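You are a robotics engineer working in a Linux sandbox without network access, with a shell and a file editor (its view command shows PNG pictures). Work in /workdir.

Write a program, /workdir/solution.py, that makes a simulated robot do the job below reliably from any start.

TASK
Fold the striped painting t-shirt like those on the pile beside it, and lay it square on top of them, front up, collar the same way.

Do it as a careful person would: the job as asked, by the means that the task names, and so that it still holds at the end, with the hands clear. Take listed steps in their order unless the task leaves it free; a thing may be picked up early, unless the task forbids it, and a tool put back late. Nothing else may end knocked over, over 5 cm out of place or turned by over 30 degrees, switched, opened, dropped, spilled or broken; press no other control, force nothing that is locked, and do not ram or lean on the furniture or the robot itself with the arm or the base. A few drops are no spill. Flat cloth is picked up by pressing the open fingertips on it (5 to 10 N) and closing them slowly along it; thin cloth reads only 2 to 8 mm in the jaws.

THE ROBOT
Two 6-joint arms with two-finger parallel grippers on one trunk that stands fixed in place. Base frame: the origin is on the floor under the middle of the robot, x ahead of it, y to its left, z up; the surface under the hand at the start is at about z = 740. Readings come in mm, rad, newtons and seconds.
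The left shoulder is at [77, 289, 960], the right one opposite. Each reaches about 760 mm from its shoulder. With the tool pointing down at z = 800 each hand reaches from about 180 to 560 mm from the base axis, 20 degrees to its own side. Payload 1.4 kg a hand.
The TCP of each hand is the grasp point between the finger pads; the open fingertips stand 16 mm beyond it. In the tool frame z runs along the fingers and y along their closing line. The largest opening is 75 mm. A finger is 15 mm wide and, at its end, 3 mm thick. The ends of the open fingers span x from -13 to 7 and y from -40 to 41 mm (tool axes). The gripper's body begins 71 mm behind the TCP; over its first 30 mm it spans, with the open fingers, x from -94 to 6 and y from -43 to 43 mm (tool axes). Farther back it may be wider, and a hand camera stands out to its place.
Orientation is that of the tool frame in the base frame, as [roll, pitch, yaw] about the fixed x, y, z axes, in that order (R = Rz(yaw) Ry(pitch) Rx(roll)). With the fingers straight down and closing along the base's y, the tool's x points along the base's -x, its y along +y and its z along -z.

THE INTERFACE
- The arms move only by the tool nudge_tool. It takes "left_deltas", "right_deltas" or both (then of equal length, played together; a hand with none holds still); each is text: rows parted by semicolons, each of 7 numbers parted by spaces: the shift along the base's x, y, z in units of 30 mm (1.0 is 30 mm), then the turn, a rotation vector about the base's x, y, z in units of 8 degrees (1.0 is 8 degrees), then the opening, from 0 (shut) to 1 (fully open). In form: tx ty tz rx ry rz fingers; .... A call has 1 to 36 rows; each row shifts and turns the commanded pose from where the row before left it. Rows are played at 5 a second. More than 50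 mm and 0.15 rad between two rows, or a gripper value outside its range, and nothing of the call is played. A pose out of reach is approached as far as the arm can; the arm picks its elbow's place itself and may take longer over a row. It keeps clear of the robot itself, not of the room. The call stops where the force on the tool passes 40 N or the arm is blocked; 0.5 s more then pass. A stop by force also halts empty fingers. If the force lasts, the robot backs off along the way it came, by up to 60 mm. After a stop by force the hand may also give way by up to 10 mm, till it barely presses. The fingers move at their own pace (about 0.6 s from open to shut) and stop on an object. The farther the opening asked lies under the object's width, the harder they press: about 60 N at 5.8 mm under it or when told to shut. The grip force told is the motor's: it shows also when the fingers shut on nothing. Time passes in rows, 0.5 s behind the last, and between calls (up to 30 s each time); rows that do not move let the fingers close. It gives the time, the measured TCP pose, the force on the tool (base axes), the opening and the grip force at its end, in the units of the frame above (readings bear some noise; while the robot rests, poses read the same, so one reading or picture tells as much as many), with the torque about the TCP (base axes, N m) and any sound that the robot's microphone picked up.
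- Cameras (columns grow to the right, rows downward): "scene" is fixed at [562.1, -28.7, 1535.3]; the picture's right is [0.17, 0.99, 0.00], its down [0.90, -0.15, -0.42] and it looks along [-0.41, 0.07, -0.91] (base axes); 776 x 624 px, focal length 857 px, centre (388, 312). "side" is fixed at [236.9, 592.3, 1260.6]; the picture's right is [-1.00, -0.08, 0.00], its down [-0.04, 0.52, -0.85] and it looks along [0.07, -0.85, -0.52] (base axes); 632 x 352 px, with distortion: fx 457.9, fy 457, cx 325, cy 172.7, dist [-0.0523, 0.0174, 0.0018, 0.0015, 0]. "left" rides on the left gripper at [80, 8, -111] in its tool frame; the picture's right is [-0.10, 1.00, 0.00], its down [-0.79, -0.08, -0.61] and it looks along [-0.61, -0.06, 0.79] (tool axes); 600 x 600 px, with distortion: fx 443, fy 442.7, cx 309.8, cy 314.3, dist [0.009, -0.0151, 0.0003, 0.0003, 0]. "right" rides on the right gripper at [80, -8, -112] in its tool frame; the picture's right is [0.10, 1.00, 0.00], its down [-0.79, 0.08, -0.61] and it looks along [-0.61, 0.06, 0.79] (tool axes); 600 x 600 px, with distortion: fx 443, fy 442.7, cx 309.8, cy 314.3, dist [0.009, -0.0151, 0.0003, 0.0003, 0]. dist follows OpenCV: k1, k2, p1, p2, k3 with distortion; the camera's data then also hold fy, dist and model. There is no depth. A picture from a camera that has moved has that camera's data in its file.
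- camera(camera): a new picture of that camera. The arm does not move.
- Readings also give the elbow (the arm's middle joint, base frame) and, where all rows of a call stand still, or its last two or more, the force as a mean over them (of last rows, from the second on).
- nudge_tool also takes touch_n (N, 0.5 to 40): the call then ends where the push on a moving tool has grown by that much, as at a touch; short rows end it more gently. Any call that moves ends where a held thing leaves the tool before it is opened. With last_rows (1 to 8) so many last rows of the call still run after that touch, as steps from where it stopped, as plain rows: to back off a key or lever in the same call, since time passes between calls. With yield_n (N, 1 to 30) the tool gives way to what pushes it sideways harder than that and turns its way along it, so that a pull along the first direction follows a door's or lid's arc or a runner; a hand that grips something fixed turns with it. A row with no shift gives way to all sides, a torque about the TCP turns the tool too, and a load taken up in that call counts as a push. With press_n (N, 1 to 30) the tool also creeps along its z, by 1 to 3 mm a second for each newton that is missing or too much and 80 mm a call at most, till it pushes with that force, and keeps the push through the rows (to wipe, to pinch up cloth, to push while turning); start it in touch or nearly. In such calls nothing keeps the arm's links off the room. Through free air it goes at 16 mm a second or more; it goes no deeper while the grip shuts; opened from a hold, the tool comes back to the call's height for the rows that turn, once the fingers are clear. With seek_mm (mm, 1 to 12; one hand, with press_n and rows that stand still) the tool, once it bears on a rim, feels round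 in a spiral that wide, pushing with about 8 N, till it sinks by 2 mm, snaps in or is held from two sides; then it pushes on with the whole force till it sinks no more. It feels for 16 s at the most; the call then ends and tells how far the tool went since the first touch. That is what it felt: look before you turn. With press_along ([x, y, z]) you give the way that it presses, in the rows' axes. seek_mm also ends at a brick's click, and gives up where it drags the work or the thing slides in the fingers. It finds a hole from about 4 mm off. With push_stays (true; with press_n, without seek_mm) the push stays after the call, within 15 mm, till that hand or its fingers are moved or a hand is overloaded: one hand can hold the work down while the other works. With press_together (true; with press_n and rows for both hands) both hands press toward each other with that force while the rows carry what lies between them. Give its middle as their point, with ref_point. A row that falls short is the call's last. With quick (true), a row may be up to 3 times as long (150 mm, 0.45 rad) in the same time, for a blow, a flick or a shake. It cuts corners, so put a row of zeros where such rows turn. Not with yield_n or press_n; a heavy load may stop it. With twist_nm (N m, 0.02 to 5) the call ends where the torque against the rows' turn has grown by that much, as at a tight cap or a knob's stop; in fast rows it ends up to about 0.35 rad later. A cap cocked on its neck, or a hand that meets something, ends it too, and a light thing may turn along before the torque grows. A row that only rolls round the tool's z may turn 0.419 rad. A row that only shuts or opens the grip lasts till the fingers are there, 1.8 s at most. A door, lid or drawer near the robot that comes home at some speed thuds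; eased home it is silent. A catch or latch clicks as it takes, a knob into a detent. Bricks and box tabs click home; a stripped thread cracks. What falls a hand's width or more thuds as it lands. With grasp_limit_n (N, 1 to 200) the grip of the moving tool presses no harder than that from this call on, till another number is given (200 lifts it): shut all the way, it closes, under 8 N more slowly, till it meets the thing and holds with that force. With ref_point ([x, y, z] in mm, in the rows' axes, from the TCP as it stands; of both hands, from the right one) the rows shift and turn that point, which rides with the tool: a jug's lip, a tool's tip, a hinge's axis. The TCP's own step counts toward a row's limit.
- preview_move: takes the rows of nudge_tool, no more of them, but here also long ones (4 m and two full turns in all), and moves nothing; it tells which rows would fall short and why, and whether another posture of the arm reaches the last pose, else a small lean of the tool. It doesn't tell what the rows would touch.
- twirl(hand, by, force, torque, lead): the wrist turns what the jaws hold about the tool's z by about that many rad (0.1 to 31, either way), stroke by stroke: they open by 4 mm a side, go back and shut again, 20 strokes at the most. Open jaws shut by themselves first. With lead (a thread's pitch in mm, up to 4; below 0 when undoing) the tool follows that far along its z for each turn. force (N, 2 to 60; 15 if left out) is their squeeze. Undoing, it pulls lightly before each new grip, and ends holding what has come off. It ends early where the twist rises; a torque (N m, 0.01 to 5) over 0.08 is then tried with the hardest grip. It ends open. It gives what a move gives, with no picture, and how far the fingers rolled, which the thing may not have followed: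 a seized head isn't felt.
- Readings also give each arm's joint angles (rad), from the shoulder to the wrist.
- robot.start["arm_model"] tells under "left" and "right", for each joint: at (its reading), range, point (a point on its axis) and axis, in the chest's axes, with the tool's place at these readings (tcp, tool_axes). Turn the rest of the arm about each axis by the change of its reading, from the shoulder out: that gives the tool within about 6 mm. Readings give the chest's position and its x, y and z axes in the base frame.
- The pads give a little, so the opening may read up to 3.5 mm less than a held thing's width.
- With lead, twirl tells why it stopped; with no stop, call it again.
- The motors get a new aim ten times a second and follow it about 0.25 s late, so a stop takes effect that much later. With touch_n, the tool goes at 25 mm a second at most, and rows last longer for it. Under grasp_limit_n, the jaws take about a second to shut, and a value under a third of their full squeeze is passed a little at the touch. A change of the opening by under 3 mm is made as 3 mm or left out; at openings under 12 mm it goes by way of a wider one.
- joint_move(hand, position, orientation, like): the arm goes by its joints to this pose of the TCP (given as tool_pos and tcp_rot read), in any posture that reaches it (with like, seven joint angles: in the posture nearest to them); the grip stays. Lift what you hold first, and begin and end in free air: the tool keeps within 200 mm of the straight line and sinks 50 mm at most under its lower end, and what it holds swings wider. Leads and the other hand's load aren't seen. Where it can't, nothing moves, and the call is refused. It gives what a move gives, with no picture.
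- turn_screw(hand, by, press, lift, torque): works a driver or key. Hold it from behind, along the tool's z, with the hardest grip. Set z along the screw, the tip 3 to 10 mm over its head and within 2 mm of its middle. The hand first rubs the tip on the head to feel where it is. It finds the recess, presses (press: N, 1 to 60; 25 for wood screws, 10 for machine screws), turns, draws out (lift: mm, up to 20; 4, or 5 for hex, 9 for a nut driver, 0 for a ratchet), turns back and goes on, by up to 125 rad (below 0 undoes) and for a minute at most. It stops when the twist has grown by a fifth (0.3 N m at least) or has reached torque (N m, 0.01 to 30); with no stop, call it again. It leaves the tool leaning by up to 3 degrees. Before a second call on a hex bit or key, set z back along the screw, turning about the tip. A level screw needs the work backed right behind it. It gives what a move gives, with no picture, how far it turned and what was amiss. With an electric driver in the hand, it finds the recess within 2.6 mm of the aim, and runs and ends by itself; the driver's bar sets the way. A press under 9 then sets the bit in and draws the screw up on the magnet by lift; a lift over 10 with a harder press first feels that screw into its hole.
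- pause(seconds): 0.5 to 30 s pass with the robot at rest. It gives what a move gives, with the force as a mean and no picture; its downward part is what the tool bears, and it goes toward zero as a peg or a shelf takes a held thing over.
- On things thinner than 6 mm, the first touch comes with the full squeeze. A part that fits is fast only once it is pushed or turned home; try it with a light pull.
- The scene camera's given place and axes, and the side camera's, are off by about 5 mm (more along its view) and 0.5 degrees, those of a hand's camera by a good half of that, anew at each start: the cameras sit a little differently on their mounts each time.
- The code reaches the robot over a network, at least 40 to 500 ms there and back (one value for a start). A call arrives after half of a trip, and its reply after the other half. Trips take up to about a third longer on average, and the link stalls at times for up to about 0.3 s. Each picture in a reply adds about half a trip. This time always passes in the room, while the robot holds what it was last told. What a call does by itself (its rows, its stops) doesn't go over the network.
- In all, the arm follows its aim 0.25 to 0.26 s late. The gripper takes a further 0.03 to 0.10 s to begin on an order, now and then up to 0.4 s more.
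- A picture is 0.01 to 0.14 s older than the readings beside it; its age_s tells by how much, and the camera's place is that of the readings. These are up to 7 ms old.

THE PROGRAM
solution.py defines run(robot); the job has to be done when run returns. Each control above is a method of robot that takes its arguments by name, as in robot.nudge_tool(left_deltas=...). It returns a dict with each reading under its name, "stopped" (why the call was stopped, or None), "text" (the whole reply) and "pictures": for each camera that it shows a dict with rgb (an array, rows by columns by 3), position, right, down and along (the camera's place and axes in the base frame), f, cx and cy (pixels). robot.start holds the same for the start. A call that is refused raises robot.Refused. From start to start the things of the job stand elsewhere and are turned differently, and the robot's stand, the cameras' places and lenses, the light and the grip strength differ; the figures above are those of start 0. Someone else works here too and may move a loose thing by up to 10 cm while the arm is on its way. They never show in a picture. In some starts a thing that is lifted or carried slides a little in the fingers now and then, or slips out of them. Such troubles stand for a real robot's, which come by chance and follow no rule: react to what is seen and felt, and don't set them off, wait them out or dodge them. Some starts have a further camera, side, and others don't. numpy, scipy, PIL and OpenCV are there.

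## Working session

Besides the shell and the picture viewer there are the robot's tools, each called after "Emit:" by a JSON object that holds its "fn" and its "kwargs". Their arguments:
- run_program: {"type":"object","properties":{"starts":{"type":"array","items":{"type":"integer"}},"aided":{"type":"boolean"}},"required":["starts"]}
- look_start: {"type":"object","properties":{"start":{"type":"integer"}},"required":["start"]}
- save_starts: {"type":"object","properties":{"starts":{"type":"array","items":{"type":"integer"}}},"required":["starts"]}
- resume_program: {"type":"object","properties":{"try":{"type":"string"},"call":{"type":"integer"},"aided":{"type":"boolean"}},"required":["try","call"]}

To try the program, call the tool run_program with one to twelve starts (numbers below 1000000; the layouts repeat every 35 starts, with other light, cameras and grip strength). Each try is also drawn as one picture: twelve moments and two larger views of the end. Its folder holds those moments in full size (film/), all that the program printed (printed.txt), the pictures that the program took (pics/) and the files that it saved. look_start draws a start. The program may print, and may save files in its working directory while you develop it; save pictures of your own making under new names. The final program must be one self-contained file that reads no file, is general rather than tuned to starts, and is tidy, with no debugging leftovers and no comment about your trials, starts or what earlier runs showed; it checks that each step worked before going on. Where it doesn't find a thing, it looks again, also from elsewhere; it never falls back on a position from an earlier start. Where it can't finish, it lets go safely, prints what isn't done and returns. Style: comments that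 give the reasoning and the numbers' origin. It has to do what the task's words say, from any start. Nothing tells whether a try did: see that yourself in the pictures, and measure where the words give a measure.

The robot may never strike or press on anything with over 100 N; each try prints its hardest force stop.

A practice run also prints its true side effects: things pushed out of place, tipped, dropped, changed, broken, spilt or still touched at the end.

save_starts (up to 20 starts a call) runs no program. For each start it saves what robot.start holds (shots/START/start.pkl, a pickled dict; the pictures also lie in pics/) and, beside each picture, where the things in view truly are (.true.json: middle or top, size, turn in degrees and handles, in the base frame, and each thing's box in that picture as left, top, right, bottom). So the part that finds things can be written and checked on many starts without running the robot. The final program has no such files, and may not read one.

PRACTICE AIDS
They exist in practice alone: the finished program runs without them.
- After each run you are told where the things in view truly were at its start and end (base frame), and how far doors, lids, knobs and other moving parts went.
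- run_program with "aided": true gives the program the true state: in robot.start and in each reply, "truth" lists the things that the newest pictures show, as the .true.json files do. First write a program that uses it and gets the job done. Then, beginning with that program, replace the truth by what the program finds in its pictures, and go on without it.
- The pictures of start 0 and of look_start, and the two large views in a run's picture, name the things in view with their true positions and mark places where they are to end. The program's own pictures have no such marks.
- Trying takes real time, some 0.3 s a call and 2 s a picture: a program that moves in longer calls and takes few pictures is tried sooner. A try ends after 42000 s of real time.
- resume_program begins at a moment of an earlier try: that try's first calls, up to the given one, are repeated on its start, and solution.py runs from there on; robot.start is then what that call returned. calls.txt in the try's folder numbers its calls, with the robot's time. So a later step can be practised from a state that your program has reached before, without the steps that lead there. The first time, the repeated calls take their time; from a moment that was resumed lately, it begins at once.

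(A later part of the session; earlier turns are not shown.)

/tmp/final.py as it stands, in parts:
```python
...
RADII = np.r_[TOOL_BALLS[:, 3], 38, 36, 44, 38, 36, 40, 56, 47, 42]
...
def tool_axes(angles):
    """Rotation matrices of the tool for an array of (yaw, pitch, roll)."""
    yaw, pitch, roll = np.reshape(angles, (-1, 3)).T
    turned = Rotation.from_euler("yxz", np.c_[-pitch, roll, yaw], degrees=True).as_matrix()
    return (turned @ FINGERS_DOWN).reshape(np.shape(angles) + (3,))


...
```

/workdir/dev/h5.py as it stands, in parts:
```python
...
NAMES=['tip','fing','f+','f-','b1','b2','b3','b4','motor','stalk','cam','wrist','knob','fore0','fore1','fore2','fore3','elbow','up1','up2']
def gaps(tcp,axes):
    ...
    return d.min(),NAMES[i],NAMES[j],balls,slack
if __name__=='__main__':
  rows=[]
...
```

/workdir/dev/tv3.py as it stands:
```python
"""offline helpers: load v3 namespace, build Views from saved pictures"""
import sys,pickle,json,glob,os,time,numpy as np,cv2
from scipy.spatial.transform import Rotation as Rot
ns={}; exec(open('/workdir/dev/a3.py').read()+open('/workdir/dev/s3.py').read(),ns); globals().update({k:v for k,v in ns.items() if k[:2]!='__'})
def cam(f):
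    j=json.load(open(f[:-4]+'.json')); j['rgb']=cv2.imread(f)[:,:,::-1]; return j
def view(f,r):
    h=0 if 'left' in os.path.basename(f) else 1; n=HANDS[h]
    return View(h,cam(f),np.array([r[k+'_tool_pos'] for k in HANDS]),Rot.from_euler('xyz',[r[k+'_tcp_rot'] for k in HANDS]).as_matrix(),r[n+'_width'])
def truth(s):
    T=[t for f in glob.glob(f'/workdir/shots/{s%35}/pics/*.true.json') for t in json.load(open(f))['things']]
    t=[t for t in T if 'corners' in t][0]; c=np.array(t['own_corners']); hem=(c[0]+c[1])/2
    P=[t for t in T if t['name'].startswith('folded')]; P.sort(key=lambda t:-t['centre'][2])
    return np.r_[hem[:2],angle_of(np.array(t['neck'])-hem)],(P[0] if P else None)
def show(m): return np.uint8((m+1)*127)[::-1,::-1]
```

```bash
cd /workdir; sed -n 20,30p runs/023_start287/calls.txt | cut -c1-400; grep -B3 -A3 "leant" runs/023_start287/log.txt runs/023_start302/log.txt runs/023_start284/log.txt runs/023_start238/log.txt runs/022_start302/log.txt runs/022_start320/log.txt| cut -c1-250
```

```text
20 35.9 s nudge_tool
21 36.2 s camera
22 36.9 s camera
23 40.2 s nudge_tool
24 40.6 s camera
25 41.1 s camera
26 45.3 s nudge_tool
27 48.0 s nudge_tool
28 48.4 s camera
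29 49.8 s nudge_tool
30 50.2 s camera
runs/023_start287/log.txt-    TRUTH hem hirt [430. -37. 811.] [ 427.  162.  765.  496.  146.  758.  350. -107.  872.  422. -102.  858.] [ 404. -168.  932.] [946.]
runs/023_start287/log.txt-    HEM end 324 expected 320 swing -5 beside -1.00
runs/023_start287/log.txt-.. drag slack/stand/table/gap [  8. 116. 192.  27.] spare 0 of 9 end [ 312. -290. 1039.  -57.   56.   -2.  454. -315. 1035.   31.   16.    0.]
runs/023_start287/log.txt:[drag] rows 9 t=256.1 real 143  ['the left forearm leant on something, up to 4 N']
runs/023_start287/log.txt-     off [ 4.6  5.5 -1.8 -1.9  0.8 -8.7] F [-3.3, 12.8, -5.9] [-1.7, -0.5, -3.0] w [2.3 3.4]
runs/023_start287/log.txt-.. S4 slack/stand/table/gap [ 13.  61. 126.  15.] spare 0 of 15 end [ 351.  -87.  820.  -17.   25.  -33.  492. -119.  820.   27.    7.  -25.]
runs/023_start287/log.txt-[S4] rows 15 t=260.4 real 229  
--
runs/023_start302/log.txt-     off [ 9.  -5.3 16.8  3.4  1.5  0.7] F [-6.0, 11.1, 6.5] [-5.7, -1.9, 3.4] w [ 0.  74.8]
runs/023_start302/log.txt-    SKIM want [749. 752.] lift [-8.   0.2] tips [ 335.  -171.7  757.8  480.3 -250.1  752.9]
runs/023_start302/log.txt-.. skim slack/stand/table/gap [ 8. 40. 40. 37.] spare 0 of 6 end [ 345. -155.  741.  -94.    0.   40.  514. -191.  751.  -12.  -10.    0.]
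runs/023_start302/log.txt:[skim] rows 6 t=146.8 real 11  ['the left forearm leant on something, up to 10 N']
runs/023_start302/log.txt-     off [  4.4 -15.8  17.1   8.3  -3.7  -7.5] F [-1.9, -11.3, -1.0] [14.9, 0.8, -2.5] w [ 0.  74.9]
runs/023_start302/log.txt-    SKIM want [749. 752.] lift [-8.  -0.7] tips [ 349.2 -170.9  758.1  522.7 -194.8  743.8]
runs/023_start302/log.txt-.. lag slack/stand/table/gap [12. 55. 40. 55.] spare 0 of 3 end [ 340. -139.  741.  -94.    0.   40.  506. -187.  751.  -12.  -10.    0.]
--
runs/023_start302/log.txt-    TRUTH hem hirt [425. -42. 811.] [ 426.  166.  756.  448.  136.  749.  352. -124.  889.  436. -119.  880.] [ 413. -182.  928.] [948.]
runs/023_start302/log.txt-    HEM end 330 expected 331 swing 15 beside -1.00
runs/023_start302/log.txt-.. drag slack/stand/table/gap [  8. 115. 189.  56.] spare 0 of 9 end [ 319. -306. 1034.  -56.   58.   -2.  466. -335. 1040.   32.   16.    0.]
runs/023_start302/log.txt:[drag] rows 9 t=182.2 real 114  ['the left forearm leant on something, up to 5 N']
runs/023_start302/log.txt-     off [ 8.3  5.6 -3.7 -3.   0.4 -9.8] F [-5.5, 15.5, -5.5] [-1.5, 0.1, -2.4] w [3.1 2.6]
runs/023_start302/log.txt-.. S4 slack/stand/table/gap [ 11.  69. 125.  15.] spare 0 of 16 end [ 355. -102.  819.  -15.   26.  -32.  504. -120.  821.   27.    7.  -24.]
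runs/023_start302/log.txt:[S4] rows 16 t=187.1 real 318  ['the right forearm leant on something, up to 5 N']
runs/023_start302/log.txt-     off [ 4.6 -1.2  0.7 -2.1 -2.  -0.6] F [0.2, -0.3, 1.7] [-6.3, -4.3, 0.0] w [3.  2.5]
runs/023_start302/log.txt-.. release slack/stand/table/gap [  8.  69. 124.  16.] spare 0 of 6 end [361. -67. 889. -15.  26. -33. 510. -86. 891.  28.   7. -23.]
runs/023_start302/log.txt-[release] rows 6 t=189.8 real 166  
--
runs/023_start284/log.txt-[drag] rows 9 t=167.6 real 201  ['left hand out of reach, approached as far as the arm can: row 9 (row 9: the arm would meet the other arm; short by 3.0 mm and 0.0 rad)']
runs/023_start284/log.txt-     CUT 8 tips [ 329.5 -296.2 1033.5  469.  -332.  1032.8] w [5.  2.9]
runs/023_start284/log.txt-.. drag slack/stand/table/gap [  9. 176. 271.  26.] spare 11 of 1 end [ 322. -305. 1036.  -59.   58.   -4.  468. -335. 1038.   30.   18.   -2.]
runs/023_start284/log.txt:[drag] rows 1 t=168.6 real 83  ['the right forearm leant on something, up to 4 N']
runs/023_start284/log.txt-     off [-2.7 -1.7  1.6 -2.6  2.2  0.8] F [-1.2, 7.3, -3.8] [5.0, -0.8, 3.3] w [5.  2.9]
runs/023_start284/log.txt-   PREVIEW right hand would fall short: row 2 (row 2: the arm would meet the other arm; short by 22.0 mm and 0.017 rad; no clear posture reaches the last pose from here)
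runs/023_start284/log.txt-   PREVIEW right hand would fall short: row 2 (row 2: the arm would meet the other arm; short by 22.0 mm and 0.017 rad; no clear posture reaches the last pose from here)
--
runs/023_start238/log.txt-[drag] rows 9 t=200.8 real 89  
runs/023_start238/log.txt-     off [ 5.2  4.6 -3.4 -1.   2.4 -6.4] F [-3.8, 11.6, -5.8] [1.5, 0.6, -0.7] w [3.4 3.1]
runs/023_start238/log.txt-.. S4 slack/stand/table/gap [  8.  79. 127.  15.] spare 0 of 15 end [ 359.  -91.  820.  -17.   24.  -32.  505. -122.  820.   26.    6.  -26.]
runs/023_start238/log.txt:[S4] rows 15 t=204.7 real 178  ['the right forearm leant on something, up to 4 N']
runs/023_start238/log.txt-     off [ 4.4 -2.2  4.4 -2.2 -0.5  2.7] F [-0.1, -0.3, 1.9] [-0.5, -0.7, 0.8] w [3.4 3.1]
runs/023_start238/log.txt-.. release slack/stand/table/gap [  8.  78. 126.  15.] spare 0 of 6 end [366. -57. 890. -16.  26. -33. 511. -88. 890.  30.  10. -24.]
runs/023_start238/log.txt-[release] rows 6 t=206.9 real 124  
--
runs/022_start302/log.txt-     off [ 0.1 -7.2  1.6  2.3  3.6 -4.6] F [0.5, 2.5, 0.7] [1.3, -2.5, -2.7] w [ 0. 75.]
runs/022_start302/log.txt-    CLAMP z [752.9 752.4]
runs/022_start302/log.txt-.. turn slack/stand/table/gap [ 9. 34. 51. 33.] spare 0 of 24 end [ 336. -161.  751.  -95.    0.   40.  504. -200.  757.  -13.  -12.    0.]
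runs/022_start302/log.txt:[turn] rows 24 t=140.8 real 33  ['the left forearm leant on something, up to 8 N']
runs/022_start302/log.txt-     off [  1.  -17.9   5.7   8.6  -2.2  -1. ] F [-3.2, -3.8, -0.1] [4.7, -0.9, 2.4] w [ 0. 75.]
runs/022_start302/log.txt-    TURNED z [757.1 755.9]
runs/022_start302/log.txt-.. lag slack/stand/table/gap [13. 55. 51. 48.] spare 0 of 3 end [ 335. -143.  751.  -95.    0.   40.  496. -197.  757.  -13.  -12.    0.]
--
runs/022_start320/log.txt-    HOVER [148.4 -22.6  22.7] agree 0.29 0.99
runs/022_start320/log.txt-   PREVIEW right hand would fall short: row 5, 7 (row 5: the arm would meet the other arm; short by 12.0 mm and 0.017 rad; no clear posture reaches the last pose from here)
runs/022_start320/log.txt-.. pinch slack/stand/table/gap [17. 27. 13. 23.] spare 11 of 16 end [213. -98. 750.   3. -41.   0. 535.  49. 744.  35.  27.   0.]
runs/022_start320/log.txt:[pinch] rows 17 t=62.2 real 220  ['the left forearm leant on something, up to 7 N']
runs/022_start320/log.txt-     off [ 2.5  3.6  1.8  1.3  1.  -3.3] F [5.5, -3.4, 11.1] [1.8, 1.3, 10.6] w [3.1 3.1]
runs/022_start320/log.txt-    GRIP [3.1 3.1] lag [-4.3  1.1 -0.6 -0.5]
runs/022_start320/log.txt-.. R1 slack/stand/table/gap [ 7. 12. 30. 15.] spare 0 of 45 end [ 620.  348.  762. -101.   -2.    3.  540.    0.  762.  -77.   -4.    6.]
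```

```bash
cd /workdir; cat > /tmp/q1.py <<'E'
import sys; sys.argv=['x']
exec(open('/workdir/dev/h5.py').read().split("if __name__")[0])
np.set_printoptions(suppress=True,precision=0,linewidth=200)
def show(st,off):
    st=np.reshape(st,(2,6)); ax=tool_axes(st[:,3:]); tcp=st[:,:3]+np.reshape(off,(2,3))-16*ax[...,2]
    g=gaps(tcp,ax); b=g[3]
    d=np.linalg.norm(b[0][:,None]-b[1][None],axis=2)-RADII[:,None]-RADII
    for k in np.argsort(d.ravel())[:5]:
        i,j=np.unravel_index(k,d.shape); print('  %.0f'%d[i,j],NAMES[i],NAMES[j],b[0][i],b[1][j])
    print('  L', {n:tuple(b[0][NAMES.index(n)].round().astype(int).tolist()) for n in NAMES[10:]})
    print('  R', {n:tuple(b[1][NAMES.index(n)].round().astype(int).tolist()) for n in NAMES[10:]})
print('302 drag'); show([319,-306,1034,-56,58,-2,466,-335,1040,32,16,0],[8.3,5.6,-3.7,-3,.4,-9.8])
print('287 drag'); show([312,-290,1039,-57,56,-2,454,-315,1035,31,16,0],[4.6,5.5,-1.8,-1.9,.8,-8.7])
print('284 drag'); show([322,-305,1036,-59,58,-4,468,-335,1038,30,18,-2],[-2.7,-1.7,1.6,-2.6,2.2,.8])
print('302 skim'); show([345,-155,741,-94,0,40,514,-191,751,-12,-10,0],[4.4,-15.8,17.1,8.3,-3.7,-7.5])
print('320 pinch'); show([213,-98,750,3,-41,0,535,49,744,35,27,0],[2.5,3.6,1.8,1.3,1,-3.3])
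E
python3 /tmp/q1.py; ls runs/023_start302/film runs/023_start302/pics | head -80
```

```text
302 drag
  17 b4 elbow [ 287. -273. 1149.] [ 209. -315. 1190.]
  23 knob elbow [ 271. -222. 1220.] [ 209. -315. 1190.]
  29 knob fore3 [ 271. -222. 1220.] [ 249. -319. 1256.]
  37 motor elbow [ 277. -218. 1142.] [ 209. -315. 1190.]
  43 wrist elbow [ 258. -189. 1164.] [ 209. -315. 1190.]
  L {'cam': (238, -168, 1028), 'wrist': (258, -189, 1164), 'knob': (271, -222, 1220), 'fore0': (234, -131, 1204), 'fore1': (210, -71, 1199), 'fore2': (186, -11, 1193), 'fore3': (162, 48, 1188), 'elbow': (144, 91, 1126), 'up1': (125, 139, 1085), 'up2': (106, 186, 1043)}
  R {'cam': (362, -398, 1135), 'wrist': (456, -339, 1217), 'knob': (520, -345, 1232), 'fore0': (440, -337, 1289), 'fore1': (376, -331, 1278), 'fore2': (313, -325, 1267), 'fore3': (249, -319, 1256), 'elbow': (209, -315, 1190), 'up1': (177, -311, 1132), 'up2': (145, -308, 1075)}
287 drag
  28 b4 elbow [ 279. -260. 1157.] [ 191. -306. 1199.]
  32 knob fore3 [ 266. -211. 1230.] [ 235. -308. 1263.]
  33 knob elbow [ 266. -211. 1230.] [ 191. -306. 1199.]
  42 knob fore2 [ 266. -211. 1230.] [ 300. -311. 1271.]
  46 motor elbow [ 270. -205. 1152.] [ 191. -306. 1199.]
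  L {'cam': (230, -151, 1041), 'wrist': (252, -176, 1175), 'knob': (266, -211, 1230), 'fore0': (229, -119, 1217), 'fore1': (205, -59, 1213), 'fore2': (181, 1, 1208), 'fore3': (157, 61, 1204), 'elbow': (139, 104, 1142), 'up1': (121, 148, 1096), 'up2': (103, 193, 1051)}
  R {'cam': (350, -376, 1131), 'wrist': (445, -318, 1213), 'knob': (509, -321, 1229), 'fore0': (428, -317, 1285), 'fore1': (364, -314, 1278), 'fore2': (300, -311, 1271), 'fore3': (235, -308, 1263), 'elbow': (191, -306, 1199), 'up1': (164, -305, 1139), 'up2': (136, -304, 1080)}
284 drag
  20 b4 elbow [ 284. -275. 1157.] [ 199. -312. 1195.]
  29 knob elbow [ 273. -222. 1227.] [ 199. -312. 1195.]
  30 knob fore3 [ 273. -222. 1227.] [ 239. -316. 1262.]
  39 motor elbow [ 276. -220. 1149.] [ 199. -312. 1195.]
  41 knob fore2 [ 273. -222. 1227.] [ 302. -321. 1273.]
  L {'cam': (237, -170, 1036), 'wrist': (260, -190, 1171), 'knob': (273, -222, 1227), 'fore0': (236, -132, 1210), 'fore1': (212, -72, 1201), 'fore2': (188, -13, 1192), 'fore3': (163, 47, 1183), 'elbow': (147, 86, 1118), 'up1': (127, 135, 1079), 'up2': (107, 184, 1039)}
  R {'cam': (357, -391, 1140), 'wrist': (450, -334, 1225), 'knob': (513, -340, 1244), 'fore0': (429, -333, 1297), 'fore1': (366, -327, 1285), 'fore2': (302, -321, 1273), 'fore3': (239, -316, 1262), 'elbow': (199, -312, 1195), 'up1': (169, -310, 1136), 'up2': (140, -307, 1078)}
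302 skim
  -25 knob up1 [ 250. -266.  918.] [ 275. -264.  970.]
  -14 knob up2 [ 250. -266.  918.] [ 210. -275.  967.]
  4 fore0 up1 [ 222. -185.  968.] [ 275. -264.  970.]
  5 fore0 up2 [ 222. -185.  968.] [ 210. -275.  967.]
  15 knob elbow [ 250. -266.  918.] [ 340. -253.  974.]
  L {'cam': (269, -79, 861), 'wrist': (230, -207, 898), 'knob': (250, -266, 918), 'fore0': (222, -185, 968), 'fore1': (205, -132, 1001), 'fore2': (187, -79, 1034), 'fore3': (169, -26, 1067), 'elbow': (146, 43, 1043), 'up1': (126, 103, 1022), 'up2': (106, 162, 1001)}
  R {'cam': (462, -182, 890), 'wrist': (596, -210, 915), 'knob': (660, -200, 904), 'fore0': (607, -208, 988), 'fore1': (540, -220, 1000), 'fore2': (472, -231, 1011), 'fore3': (404, -242, 1022), 'elbow': (340, -253, 974), 'up1': (275, -264, 970), 'up2': (210, -275, 967)}
320 pinch
  22 fore1 fore2 [353. -67. 956.] [ 381.  -63. 1048.]
  26 fore2 fore2 [317. -22. 986.] [ 381.  -63. 1048.]
  27 wrist cam [368. -86. 860.] [424. -29. 821.]
  28 fore1 fore1 [353. -67. 956.] [ 427.  -29. 1018.]
  41 fore2 fore1 [317. -22. 986.] [ 427.  -29. 1018.]
  L {'cam': (238, -93, 909), 'wrist': (368, -86, 860), 'knob': (405, -132, 831), 'fore0': (389, -113, 926), 'fore1': (353, -67, 956), 'fore2': (317, -22, 986), 'fore3': (281, 23, 1015), 'elbow': (236, 79, 987), 'up1': (195, 130, 980), 'up2': (154, 182, 973)}
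  R {'cam': (424, -29, 821), 'wrist': (501, 25, 923), 'knob': (548, 60, 953), 'fore0': (474, 5, 989), 'fore1': (427, -29, 1018), 'fore2': (381, -63, 1048), 'fore3': (334, -98, 1077), 'elbow': (276, -140, 1048), 'up1': (226, -177, 1026), 'up2': (176, -214, 1004)}
runs/023_start302/film:
00_0s.png
01_20s.png
02_42s.png
03_68s.png
04_85s.png
05_109s.png
06_123s.png
07_148s.png
08_179s.png
09_213s.png
10_238s.png
11_271s.png

runs/023_start302/pics:
000_left.json
000_left.png
000_right.json
000_right.png
000_scene.json
000_scene.png
000_side.json
000_side.png
002_left.json
002_left.png
003_right.json
003_right.png
006_left.json
006_left.png
007_right.json
007_right.png
009_left.json
009_left.png
010_right.json
010_right.png
015_right.json
015_right.png
017_right.json
017_right.png
021_left.json
021_left.png
022_right.json
022_right.png
033_left.json
033_left.png
034_right.json
034_right.png
036_left.json
036_left.png
037_right.json
037_right.png
040_left.json
040_left.png
041_right.json
041_right.png
048_left.json
048_left.png
049_right.json
049_right.png
052_left.json
052_left.png
053_right.json
053_right.png
057_right.json
057_right.png
059_right.json
059_right.png
075_right.json
075_right.png
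077_right.json
077_right.png
097_right.json
097_right.png
099_right.json
099_right.png
101_left.json
101_left.png
102_right.json
102_right.png
109_right.json
```

```bash
cd /workdir; python3 dev/h5.py drag 'runs/02[23]_*' | cut -c1-150; cat > /tmp/q2.py <<'E'
import sys; sys.argv=['x']
exec(open('/workdir/dev/h5.py').read().split("if __name__")[0])
np.set_printoptions(suppress=True,precision=0,linewidth=200)
def top(st,n=3):
    st=np.reshape(st,(2,6)); ax=tool_axes(st[:,3:]); tcp=st[:,:3]-16*ax[...,2]
    g=gaps(tcp,ax); b=g[3]
    d=np.linalg.norm(b[0][:,None]-b[1][None],axis=2)-RADII[:,None]-RADII
    out=[]
    for k in np.argsort(d.ravel())[:n]:
        i,j=np.unravel_index(k,d.shape); out.append('%.0f %s-%s'%(d[i,j],NAMES[i],NAMES[j]))
    return out, 'slack', (100*g[4].min(1)).round()
for base in ([319,-306,1034,-56,55,0,466,-335,1040,30,16,0],[322,-325,987,-56,50,0,472,-355,987,30,15,0]):
  print(base)
  for lp in (40,50,60):
    for ly in (-56,-70):
      for rp in (16,28,40):
        s=list(base); s[4]=lp; s[3]=ly; s[10]=rp; print(' Lp',lp,'Ly',ly,'Rp',rp,*top(s))
E
python3 /tmp/q2.py
```

```text
13 022 237 b4 elbow model 26.0 FL [3.3, -11.4, 3.8] FR [3.8, -0.8, 1.9] 
13 023 237 b4 elbow model 25.0 FL [-3.5, 12.2, -4.3] FR [-7.4, 2.4, -7.7] 
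14 022 238 b4 elbow model 25.0 FL [3.7, -7.6, 3.3] FR [-8.3, 2.9, -7.4] 
15 022 233 b4 elbow model 22.0 FL [-5.1, 15.0, -7.1] FR [5.2, -0.3, 2.9] 
16 022 323 b4 elbow model 37.0 FL [-1.0, 3.4, -1.1] FR [5.3, -1.0, 3.9] 
17 023 302 b4 elbow model 56.0 FL [-5.5, 15.5, -5.5] FR [-1.5, 0.1, -2.4] [('left', '5')]
18 023 323 b4 elbow model 23.0 FL [-4.9, 14.8, -6.7] FR [4.8, -1.0, 2.2] 
19 023 238 b4 elbow model 34.0 FL [-3.8, 11.6, -5.8] FR [1.5, 0.6, -0.7] 
20 022 302 knob elbow model 59.0 FL [3.1, -10.7, 3.2] FR [7.3, -0.9, 4.8] 
20 023 284 b4 elbow model 26.0 FL [-1.2, 7.3, -3.8] FR [5.0, -0.8, 3.3] [('right', '4')]
21 023 233 b4 elbow model 26.0 FL [-3.3, 13.5, -5.1] FR [6.6, -0.5, 2.7] 
23 022 305 b4 elbow model 27.0 FL [4.8, -11.3, 4.3] FR [0.3, -0.2, -2.0] 
25 023 280 knob elbow model 27.0 FL [-3.6, 9.7, -3.3] FR [5.2, -0.2, 1.9] 
26 022 319 b4 elbow model 16.0 FL [-5.4, 15.1, -6.7] FR [-0.6, 1.0, -1.0] 
28 023 287 b4 elbow model 27.0 FL [-3.3, 12.8, -5.9] FR [-1.7, -0.5, -3.0] [('left', '4')]
30 022 280 b4 elbow model 37.0 FL [2.6, -4.7, -0.3] FR [-4.9, 1.4, -3.6] 
33 023 319 knob fore3 model 26.0 FL [0.5, 1.3, -0.6] FR [2.7, 0.1, 2.6] 
33 022 239 knob fore2 model 37.0 FL [-3.8, 12.3, -5.2] FR [-3.6, 0.4, -2.9] 
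33 023 241 b4 elbow model 26.0 FL [-4.6, 12.5, -5.8] FR [-0.9, 1.2, -1.5] 
37 022 318 b4 elbow model 26.0 FL [-4.4, 13.7, -6.4] FR [9.2, -0.5, 5.0] 
45 022 320 knob fore2 model 26.0 FL [-3.8, 12.0, -5.6] FR [6.0, 0.0, 5.0] 
50 022 316 knob elbow model 26.0 FL [-5.2, 14.8, -6.0] FR [7.9, -0.3, 5.4] 
... 24
[319, -306, 1034, -56, 55, 0, 466, -335, 1040, 30, 16, 0]
 Lp 40 Ly -56 Rp 16 ['-25 knob-fore3', '-18 knob-fore2', '-0 motor-elbow'] slack [-87.  -3.]
 Lp 40 Ly -56 Rp 28 ['-8 knob-fore2', '10 knob-fore1', '22 knob-fore3'] slack [-87.  29.]
 Lp 40 Ly -56 Rp 40 ['1 knob-fore1', '16 knob-fore2', '29 knob-fore0'] slack [-87.  57.]
 Lp 40 Ly -70 Rp 16 ['-15 knob-fore2', '-4 knob-fore3', '1 b4-elbow'] slack [-85.  -3.]
 Lp 40 Ly -70 Rp 28 ['8 knob-fore2', '10 knob-fore1', '43 knob-fore3'] slack [-85.  29.]
 Lp 40 Ly -70 Rp 40 ['12 knob-fore1', '28 knob-fore0', '36 knob-fore2'] slack [-85.  57.]
 Lp 50 Ly -56 Rp 16 ['-6 knob-fore3', '-6 b4-elbow', '4 knob-elbow'] slack [-42.  -3.]
 Lp 50 Ly -56 Rp 28 ['19 knob-fore2', '27 knob-fore3', '37 knob-elbow'] slack [-42.  29.]
 Lp 50 Ly -56 Rp 40 ['31 knob-fore2', '35 knob-fore1', '58 knob-fore3'] slack [-42.  57.]
 Lp 50 Ly -70 Rp 16 ['-0 b4-elbow', '15 knob-fore3', '21 knob-fore2'] slack [-39.  -3.]
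 Lp 50 Ly -70 Rp 28 ['34 knob-fore2', '46 knob-fore1', '53 knob-fore3'] slack [-39.  29.]
 Lp 50 Ly -70 Rp 40 ['45 knob-fore1', '54 knob-fore2', '62 b3-b1'] slack [-39.  57.]
 Lp 60 Ly -56 Rp 16 ['-6 b4-elbow', '12 knob-elbow', '20 motor-elbow'] slack [ 1. -3.]
 Lp 60 Ly -56 Rp 28 ['39 knob-elbow', '46 knob-fore3', '52 knob-fore2'] slack [ 1. 29.]
 Lp 60 Ly -56 Rp 40 ['57 knob-fore2', '69 knob-fore3', '70 knob-fore1'] slack [ 1. 57.]
 Lp 60 Ly -70 Rp 16 ['6 b4-elbow', '38 b4-up1', '39 knob-elbow'] slack [ 4. -3.]
 Lp 60 Ly -70 Rp 28 ['63 b4-elbow', '67 knob-fore2', '73 knob-elbow'] slack [ 4. 29.]
 Lp 60 Ly -70 Rp 40 ['74 fing-f+', '75 tip-cam', '76 fing-b1'] slack [ 4. 57.]
[322, -325, 987, -56, 50, 0, 472, -355, 987, 30, 15, 0]
 Lp 40 Ly -56 Rp 16 ['-7 knob-fore3', '-4 knob-fore2', '-2 knob-elbow'] slack [-81.  21.]
 Lp 40 Ly -56 Rp 28 ['1 knob-fore2', '15 knob-fore1', '30 knob-fore3'] slack [-81.  49.]
 Lp 40 Ly -56 Rp 40 ['2 knob-fore1', '16 knob-fore2', '31 knob-fore0'] slack [-81.  75.]
 Lp 40 Ly -70 Rp 16 ['-4 knob-fore2', '9 knob-fore3', '20 knob-elbow'] slack [-79.  21.]
 Lp 40 Ly -70 Rp 28 ['13 knob-fore2', '13 knob-fore1', '47 knob-fore3'] slack [-79.  49.]
 Lp 40 Ly -70 Rp 40 ['11 knob-fore1', '28 knob-fore0', '34 knob-fore2'] slack [-79.  75.]
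 Lp 50 Ly -56 Rp 16 ['-7 knob-elbow', '9 knob-fore3', '23 wrist-elbow'] slack [-37.  21.]
 Lp 50 Ly -56 Rp 28 ['27 knob-fore2', '35 knob-elbow', '36 knob-fore3'] slack [-37.  49.]
 Lp 50 Ly -56 Rp 40 ['33 knob-fore2', '36 knob-fore1', '59 knob-fore3'] slack [-37.  75.]
 Lp 50 Ly -70 Rp 16 ['21 knob-elbow', '26 knob-fore3', '29 knob-fore2'] slack [-34.  21.]
 Lp 50 Ly -70 Rp 28 ['39 knob-fore2', '48 knob-fore1', '58 knob-fore3'] slack [-34.  49.]
 Lp 50 Ly -70 Rp 40 ['45 knob-fore1', '53 knob-fore2', '65 knob-fore0'] slack [-34.  75.]
 Lp 60 Ly -56 Rp 16 ['3 knob-elbow', '34 knob-up1', '36 b4-elbow'] slack [ 4. 21.]
 Lp 60 Ly -56 Rp 28 ['38 knob-elbow', '57 knob-fore3', '58 knob-up1'] slack [ 4. 49.]
 Lp 60 Ly -56 Rp 40 ['61 knob-fore2', '70 knob-elbow', '72 knob-fore1'] slack [ 4. 75.]
 Lp 60 Ly -70 Rp 16 ['34 knob-elbow', '43 b4-elbow', '47 b4-up1'] slack [ 8. 21.]
 Lp 60 Ly -70 Rp 28 ['72 knob-fore2', '72 knob-elbow', '80 knob-fore3'] slack [ 8. 49.]
 Lp 60 Ly -70 Rp 40 ['74 tip-cam', '76 fing-f+', '76 fing-b1'] slack [ 8. 75.]
```

```bash
cd /workdir; python3 dev/h5.py pinch 'runs/02[023]_*' 'runs/01[89]_*' | cut -c1-150; grep -h "leant" runs/01[6-9]_*/log.txt runs/020_*/log.txt | cut -c1-200; echo; python3 dev/h5.py 'skim|turn|to clamp|lag' 'runs/02[23]_*' | cut -c1-150
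```

```text
-25 022 237 fore0 elbow model 15.0 FL [2.6, -1.9, 7.3] FR [2.8, 0.8, 11.5] 
-22 019 237 fore0 elbow model 16.0 FL [-0.7, 2.1, 7.2] FR [-4.3, -2.3, 11.2] 
-14 018 218 fore0 elbow model 30.0 FL [0.5, -0.6, 8.9] FR [-4.2, -1.8, 11.7] 
-14 023 237 fore0 elbow model 16.0 FL [-1.9, 2.3, 8.2] FR [0.8, 0.4, 12.0] 
-12 022 318 fore0 elbow model 15.0 FL [-0.3, 3.7, 9.4] FR [-2.3, -1.3, 9.9] 
-11 022 238 fore0 elbow model 18.0 FL [-0.8, 2.1, 9.1] FR [-4.1, -1.9, 9.5] 
-6 023 323 fore0 elbow model 26.0 FL [2.2, -1.5, 9.3] FR [1.2, 0.7, 10.8] 
-5 023 238 fore0 elbow model 19.0 FL [1.5, -0.4, 8.6] FR [-1.3, -0.2, 10.0] 
-5 019 238 fore0 elbow model 19.0 FL [2.5, -2.5, 9.2] FR [-1.8, -0.9, 10.1] 
-5 020 284 fore0 elbow model 21.0 FL [2.3, -2.0, 9.3] FR [3.5, 1.8, 11.6] 
-4 020 288 fore0 elbow model 31.0 FL [1.5, 0.5, 9.3] FR [-1.0, -0.2, 11.5] 
-2 022 323 fore0 elbow model 25.0 FL [2.5, -1.3, 7.6] FR [2.3, 1.8, 11.7] 
-2 018 214 fore0 fore2 model 20.0 FL [3.8, -1.1, 9.1] FR [-1.6, -0.8, 11.3] 
0 018 220 fore0 elbow model 17.0 FL [-0.1, 1.2, 9.0] FR [-4.1, -1.5, 10.6] 
0 023 233 fore0 elbow model 21.0 FL [2.2, -1.4, 7.6] FR [-0.8, -1.3, 11.4] 
0 022 233 fore0 elbow model 22.0 FL [3.3, -2.6, 7.1] FR [-4.9, -2.4, 11.4] 
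0 019 233 fore0 elbow model 21.0 FL [-0.8, 2.4, 8.3] FR [-0.9, -1.3, 11.4] 
1 020 280 fore0 elbow model 18.0 FL [0.7, 1.1, 9.3] FR [-1.6, -1.6, 11.1] 
2 023 284 fore0 fore2 model 21.0 FL [0.3, 0.2, 8.9] FR [-3.4, -2.6, 10.1] 
2 023 280 fore0 elbow model 19.0 FL [3.2, -1.7, 9.2] FR [-5.2, -3.1, 11.1] 
3 022 319 fore0 fore2 model 18.0 FL [2.1, 0.9, 9.1] FR [-1.9, -1.1, 11.7] 
3 023 319 fore0 fore2 model 18.0 FL [0.4, 2.3, 9.1] FR [-3.1, -2.3, 11.7] 
... 184
22 022 320 fore1 fore2 model 23.0 FL [5.5, -3.4, 11.1] FR [1.8, 1.3, 10.6] [('left', '7')]
[hover] rows 3 t=49.4 real 4  ['left hand out of reach, approached as far as the arm can: row 1 (row 1: the arm would meet the other arm; short by 26.0 mm and 0.087 rad)', 'right hand out of reach, ap
[hover] rows 3 t=50.7 real 4 STOPPED stopped in row 3 (left hand): the arm was blocked (forearm on the other arm); the commanded pose is now the measured one ['the left forearm leant on something, up 
[let go] rows 2 t=55.7 real 3  ['left hand out of reach, approached as far as the arm can: row 2 (row 2: the arm would meet the other arm; short by 9.0 mm and 0.017 rad)', 'right hand out of reach, ap
[turn] rows 14 t=241.2 real 120  ['the left wrist leant on something, up to 5 N']
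[turn] rows 11 t=148.7 real 14  ['the left wrist leant on something, up to 4 N']
[pinch] rows 17 t=65.7 real 293  ['the right forearm leant on something, up to 5 N']
[S4] rows 16 t=224.3 real 117  ['the right forearm leant on something, up to 6 N']

-25 023 302 knob up1 model 37.0 FL [-1.9, -11.3, -1.0] FR [14.9, 0.8, -2.5] [('left', '10')]
-23 023 302 knob up1 model 55.0 FL [-3.3, -4.8, 1.3] FR [8.1, -0.5, -1.7] 
-19 022 237 knob up2 model 15.0 FL [-0.9, 9.3, 1.5] FR [10.6, 1.5, -0.8] 
-19 022 302 knob up2 model 33.0 FL [-3.2, -3.8, -0.1] FR [4.7, -0.9, 2.4] [('left', '8')]
-18 023 323 knob up2 model 19.0 FL [-2.0, 11.6, 2.0] FR [6.8, -0.1, 1.0] 
-18 022 323 knob up2 model 16.0 FL [-2.0, 11.5, 1.8] FR [-1.2, -0.9, 0.1] 
-17 023 287 knob up2 model 16.0 FL [0.2, 4.7, 0.8] FR [-12.5, -1.5, -0.4] 
-17 022 323 knob up2 model 22.0 FL [-1.4, 7.7, 0.9] FR [2.7, -0.1, 0.2] 
-16 023 237 knob up2 model 15.0 FL [-2.7, 3.9, 2.1] FR [-12.2, -2.3, 0.0] 
-16 023 287 knob up2 model 15.0 FL [-2.6, 9.8, 2.3] FR [-4.1, -1.2, -1.3] 
-16 022 302 knob up2 model 48.0 FL [-3.6, -5.8, 0.9] FR [14.7, -1.3, -0.3] 
-15 022 323 knob up2 model 14.0 FL [-0.3, -1.6, -0.5] FR [1.5, 0.9, 0.9] 
-15 023 237 knob up2 model 18.0 FL [-1.0, 5.0, 0.1] FR [-14.7, -3.2, 0.7] 
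-15 022 237 knob up2 model 18.0 FL [-3.7, 9.7, 1.7] FR [-7.1, -1.5, 1.8] 
-15 023 237 knob up2 model 15.0 FL [-9.0, 15.9, 3.0] FR [-6.4, -1.7, 1.6] 
-14 022 237 knob up2 model 18.0 FL [-0.8, 7.0, 1.7] FR [11.7, 1.7, -1.1] 
-14 023 323 knob up2 model 14.0 FL [-1.7, 8.5, 2.0] FR [-14.9, -2.9, 1.2] 
-13 022 319 knob up2 model 14.0 FL [-1.8, 9.8, 1.5] FR [-14.2, -2.9, 0.6] 
-13 023 287 knob up2 model 15.0 FL [-2.6, 7.9, 0.6] FR [7.1, 0.2, -0.2] 
-13 023 238 knob up1 model 27.0 FL [-5.2, 6.3, 0.9] FR [5.5, -1.2, 0.1] 
-12 023 323 knob up2 model 25.0 FL [-3.0, 11.0, 2.6] FR [-8.7, 0.0, -0.1] 
-12 023 237 knob up2 model 18.0 FL [-1.8, 10.9, 1.8] FR [6.1, 0.0, -0.8] 
... 732
```

```bash
cd /workdir; grep -l "\[pinch\].*leant" runs/0*/log.txt; for f in $(grep -l "\[pinch\].*leant" runs/0*/log.txt); do grep -E "SHIRT|PLACE|SLIDE" $f | cut -c1-120; grep -B9 -A2 "\[pinch\].*leant" $f | cut -c1-220; done; python3 - <<'E'
import sys; sys.path.insert(0,'/workdir/dev')
from tv3 import truth
for s in range(35):
    tp,p=truth(s); print(s,[round(float(x)) for x in tp], [round(x) for x in p['centre'][:2]] if p else None, end=' | ')
E
```

```text
runs/009_start29/log.txt
runs/009_start64/log.txt
runs/017_start209/log.txt
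runs/022_start320/log.txt
   preview ((0.0, -8, 0), (1.15, 7, 10)) left hand would fall short: row 2, 3, 4 (row 2: the arm would meet the other arm; short by 35.0 mm and 0.0 rad; another posture of the arm reaches the
   preview ((0.75, 7, 0), (0.4, -8, 10)) left hand would fall short: row 2, 3, 4 (row 2: the arm would meet the other arm; short by 29.0 mm and 0.0 rad; another posture of the arm reaches the
   preview ((0.0, -8, 0), (1.9, 22, 10)) left hand would fall short: row 2, 3, 4 (row 2: the arm would meet the other arm; short by 28.0 mm and 0.0 rad; another posture of the arm reaches the
   preview ((0.75, 7, 0), (1.15, 7, 10)) left hand would fall short: row 2, 3, 4 (row 2: the arm would meet the other arm; short by 20.0 mm and 0.0 rad; another posture of the arm reaches the
   preview ((1.5, 22, 0), (0.4, -8, 10)) left hand would fall short: row 3 (row 3: the arm would meet the other arm; short by 21.0 mm and 0.0 rad; another posture of the arm reaches the last 
   preview ((0.75, 7, 0), (1.9, 22, 10)) left hand would fall short: row 2, 3 (row 2: the arm would meet the other arm; short by 13.0 mm and 0.0 rad; another posture of the arm reaches the la
   preview ((1.5, 22, 0), (1.15, 7, 10)) left hand would fall short: row 2 (row 2: the arm would meet the other arm; short by 11.0 mm and 0.0 rad; another posture of the arm reaches the last 
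   preview ((1.5, 22, 0), (1.9, 22, 10)) left hand would fall short: row 2 (row 2: the arm would meet the other arm; short by 11.0 mm and 0.0 rad; another posture of the arm reaches the last 
   grip {'left': (array([319.9,  86.6]), (22, 0)), 'right': (array([453. ,  43.3]), (22, 10))}
[pinch] rows 14 t=40.3 real 5 stopped in row 7 (right hand): the arm was blocked; the commanded pose is now the measured one ['left hand out of reach, approached as far as the arm can: row 6 (row 6: the arm would meet th
     l tip [320.5  99.1 793.1] err [ 8.7  4.8 63.9] [-2.2 -1.4  0.3] F [1.3, 0.2, -1.1] w 40.3
     r tip [451.   20.2 801.1] err [ 11.9 -11.   89.7] [ 3.1 -2.8 -0.1] F [0.1, 0.2, 0.5] w 41.1
   preview ((0.0, -8, 0), (1.15, 7, 10)) left hand would fall short: row 2, 3, 4 (row 2: the arm would meet the other arm; short by 32.0 mm and 0.0 rad; another posture of the arm reaches the
   preview ((0.75, 7, 0), (0.4, -8, 10)) left hand would fall short: row 2, 3, 4 (row 2: the arm would meet the other arm; short by 27.0 mm and 0.0 rad; another posture of the arm reaches the
   preview ((0.0, -8, 0), (1.9, 22, 10)) left hand would fall short: row 2, 3, 4 (row 2: the arm would meet the other arm; short by 37.0 mm and 0.0 rad; another posture of the arm reaches the
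   preview ((0.75, 7, 0), (1.15, 7, 10)) left hand would fall short: row 2, 3 (row 2: the arm would meet the other arm; short by 16.0 mm and 0.0 rad; another posture of the arm reaches the la
   preview ((1.5, 22, 0), (0.4, -8, 10)) left hand would fall short: row 2, 3 (row 2: the arm would meet the other arm; short by 6.0 mm and 0.0 rad; another posture of the arm reaches the las
   preview ((0.75, 7, 0), (1.9, 22, 10)) left hand would fall short: row 2, 3, 4 (row 2: the arm would meet the other arm; short by 18.0 mm and 0.0 rad; another posture of the arm reaches the
   preview ((1.5, 22, 0), (1.15, 7, 10)) left hand would fall short: row 2, 3, 4 (row 2: the arm would meet the other arm; short by 6.0 mm and 0.0 rad; another posture of the arm reaches the 
   preview ((1.5, 22, 0), (1.9, 22, 10)) left hand would fall short: row 2, 3, 4 (row 2: the arm would meet the other arm; short by 9.0 mm and 0.0 rad; another posture of the arm reaches the 
   grip {'left': (array([287.7, 127.6]), (22, 0)), 'right': (array([420.8,  84.3]), (22, 10))}
[pinch] rows 15 t=52.8 real 6  ['left hand out of reach, approached as far as the arm can: row 7 (row 7: the arm would meet the other arm; short by 6.0 mm and 0.0 rad)', 'right hand out of reach, approached as far as the
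     l tip [287.7 137.3 790.7] err [ 7.1  3.3 58.2] [-1.4 -0.7  0.4] F [-4.7, 5.0, 0.5] w 41.1
     r tip [422.1  61.8 794.5] err [14.2 -8.7 83.7] [ 2.5 -2.1 -0.3] F [-4.3, -5.6, -0.1] w 41.1
    SHIRT [224.3  37.7  11.5] agree 0.86 1.00 [ 0.9 -0.4  0.9 -2.7  0.9 -1.4  0.5  0.4  0.8  2.  -1.3 -0.7]
    PLACE [-56 -24] lack [18.5  0.   0.   7.8  0. ]
    SLIDE [-56 -24] [275.7 186.  278.7 -89. ]
    SHIRT [165.   13.9  12.4] agree 0.95 1.00 [ 0.8 -0.4  0.4 -2.1  1.2 -1.4  0.1  0.4  1.   1.6 -1.2 -1.2]
    PLACE [  4 -16] lack [14.1  0.   0.   0.   0. ]
    TRUTH pile t up [ 330. -375.  771.] [-89.] [0]
    TRUTH pile hirt [390.  60. 742.] [ 130.  173.  742.  198. -151.  742.  555. -163.  742.  450.  330.  743.] [589. 102. 742.] [747.]
    PLACE [  4 -16] lack [14.1  0.   0.   0.   0. ]
    pinch [214.4 -71.2 559.6  11.9] [  0.2 -21.8  -0.   22.9  23.3   0.1]
.. hover slack/stand/table/gap [ 8. 40. 84. 16.] spare 0 of 14 end [216. -76. 783.   0. -21.   0. 559.  12. 780.  23.  32.   1.]
[hover] rows 15 t=53.5 real 9  
     off [ 1.6  1.2  0.4 -0.9 -1.1 -4.5] F [-6.6, 7.9, 1.2] [10.4, 6.2, -1.5] w [46.  45.8]
    HOVER [166.9  13.1  12.4] agree 0.28 0.94
.. pinch slack/stand/table/gap [ 9. 23. 49. 16.] spare 0 of 17 end [218. -77. 747.   0. -21.  -0. 561.  11. 744.  23.  24.   0.]
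[pinch] rows 17 t=65.7 real 293  ['the right forearm leant on something, up to 5 N']
     off [-2.8  3.5 -1.6  1.3  0.5 -2.8] F [3.0, -2.0, 8.3] [-4.5, -3.4, 11.5] w [3.3 3.3]
    GRIP [3.3 3.3] lag [ 0.9  1.1 -0.9 -0.2]
    SHIRT [241.1 -50.5  23.6] agree 0.95 1.00 [ 0.2 -0.9  1.8  4.4 -0.8  1.2  0.3  0.3  0.5  0.8 -0.1  3.2]
    PLACE [-88  28] lack [26.8 21.1  0.   7.2  0. ]
    SLIDE [-88  28] [ 307.9  126.1  320.8 -162.9]
    SHIRT [148.  -22.4  22.7] agree 0.96 1.00 [ 0.8  0.2  1.5  3.8 -1.5  2.2 -0.4  0.1  0.5  1.   0.1  2.5]
    PLACE [8 4] lack [28.8 11.5  0.   0.   0. ]
    PLACE [8 4] lack [28.8 11.5  0.   0.   0. ]
    pinch [210.3 -93.7 535.2  49.6] [ 11.  -35.9   0.1  32.7  24.5   0. ]
   PREVIEW right hand would fall short: row 15 (row 15: the arm would meet the other arm; short by 16.0 mm and 0.017 rad; another posture of the arm reaches the last pose)
.. hover slack/stand/table/gap [ 7. 28. 57. 26.] spare 11 of 18 end [212. -98. 786.  14. -36.  -4. 535.  49. 780.  34.  31.   3.]
[hover] rows 18 t=54.4 real 11  
     off [-1.3  2.7  0.1 -1.1 -1.4 -5.8] F [-6.6, 5.3, 1.3] [-0.3, -0.3, 0.6] w [46.1 44.9]
    HOVER [148.4 -22.6  22.7] agree 0.29 0.99
   PREVIEW right hand would fall short: row 5, 7 (row 5: the arm would meet the other arm; short by 12.0 mm and 0.017 rad; no clear posture reaches the last pose from here)
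.. pinch slack/stand/table/gap [17. 27. 13. 23.] spare 11 of 16 end [213. -98. 750.   3. -41.   0. 535.  49. 744.  35.  27.   0.]
[pinch] rows 17 t=62.2 real 220  ['the left forearm leant on something, up to 7 N']
     off [ 2.5  3.6  1.8  1.3  1.  -3.3] F [5.5, -3.4, 11.1] [1.8, 1.3, 10.6] w [3.1 3.1]
    GRIP [3.1 3.1] lag [-4.3  1.1 -0.6 -0.5]
0 [216, 20, 7] [330, -425] | 1 [180, -12, 1] [330, -425] | 2 [202, 51, -10] [330, -475] | 3 [254, -83, 5] None | 4 [244, 76, 7] [330, -375] | 5 [242, -54, 23] [330, -425] | 6 [210, 66, 1] [330, -325] | 7 [219, 52, 12] [330, -375] | 8 [226, 56, 2] [330, -425] | 9 [296, 100, -2] [430, -325] | 10 [278, 11, -4] [380, -475] | 11 [235, 68, 3] [330, -375] | 12 [232, 126, -6] [330, -375] | 13 [248, -34, 13] [330, -425] | 14 [258, 110, -9] [380, -375] | 15 [250, -76, 21] [330, -475] | 16 [212, 48, -10] [330, -475] | 17 [214, 58, 15] [330, -325] | 18 [274, 7, -19] [380, -525] | 19 [258, 20, -12] [380, -475] | 20 [236, -23, 16] [330, -425] | 21 [180, 54, 3] [330, -425] | 22 [188, 63, -5] [330, -425] | 23 [170, 33, 2] [330, -425] | 24 [239, -42, 16] [330, -425] | 25 [217, 163, -11] [330, -375] | 26 [172, 86, -1] [330, -375] | 27 [230, 10, 0] [330, -425] | 28 [190, 8, 1] [380, -475] | 29 [236, -9, 14] [330, -425] | 30 [205, -36, 2] [380, -475] | 31 [184, 102, 0] [330, -375] | 32 [207, -48, -10] [330, -525] | 33 [258, 34, -5] [380, -475] | 34 [224, 34, 11] [330, -375] | 
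```

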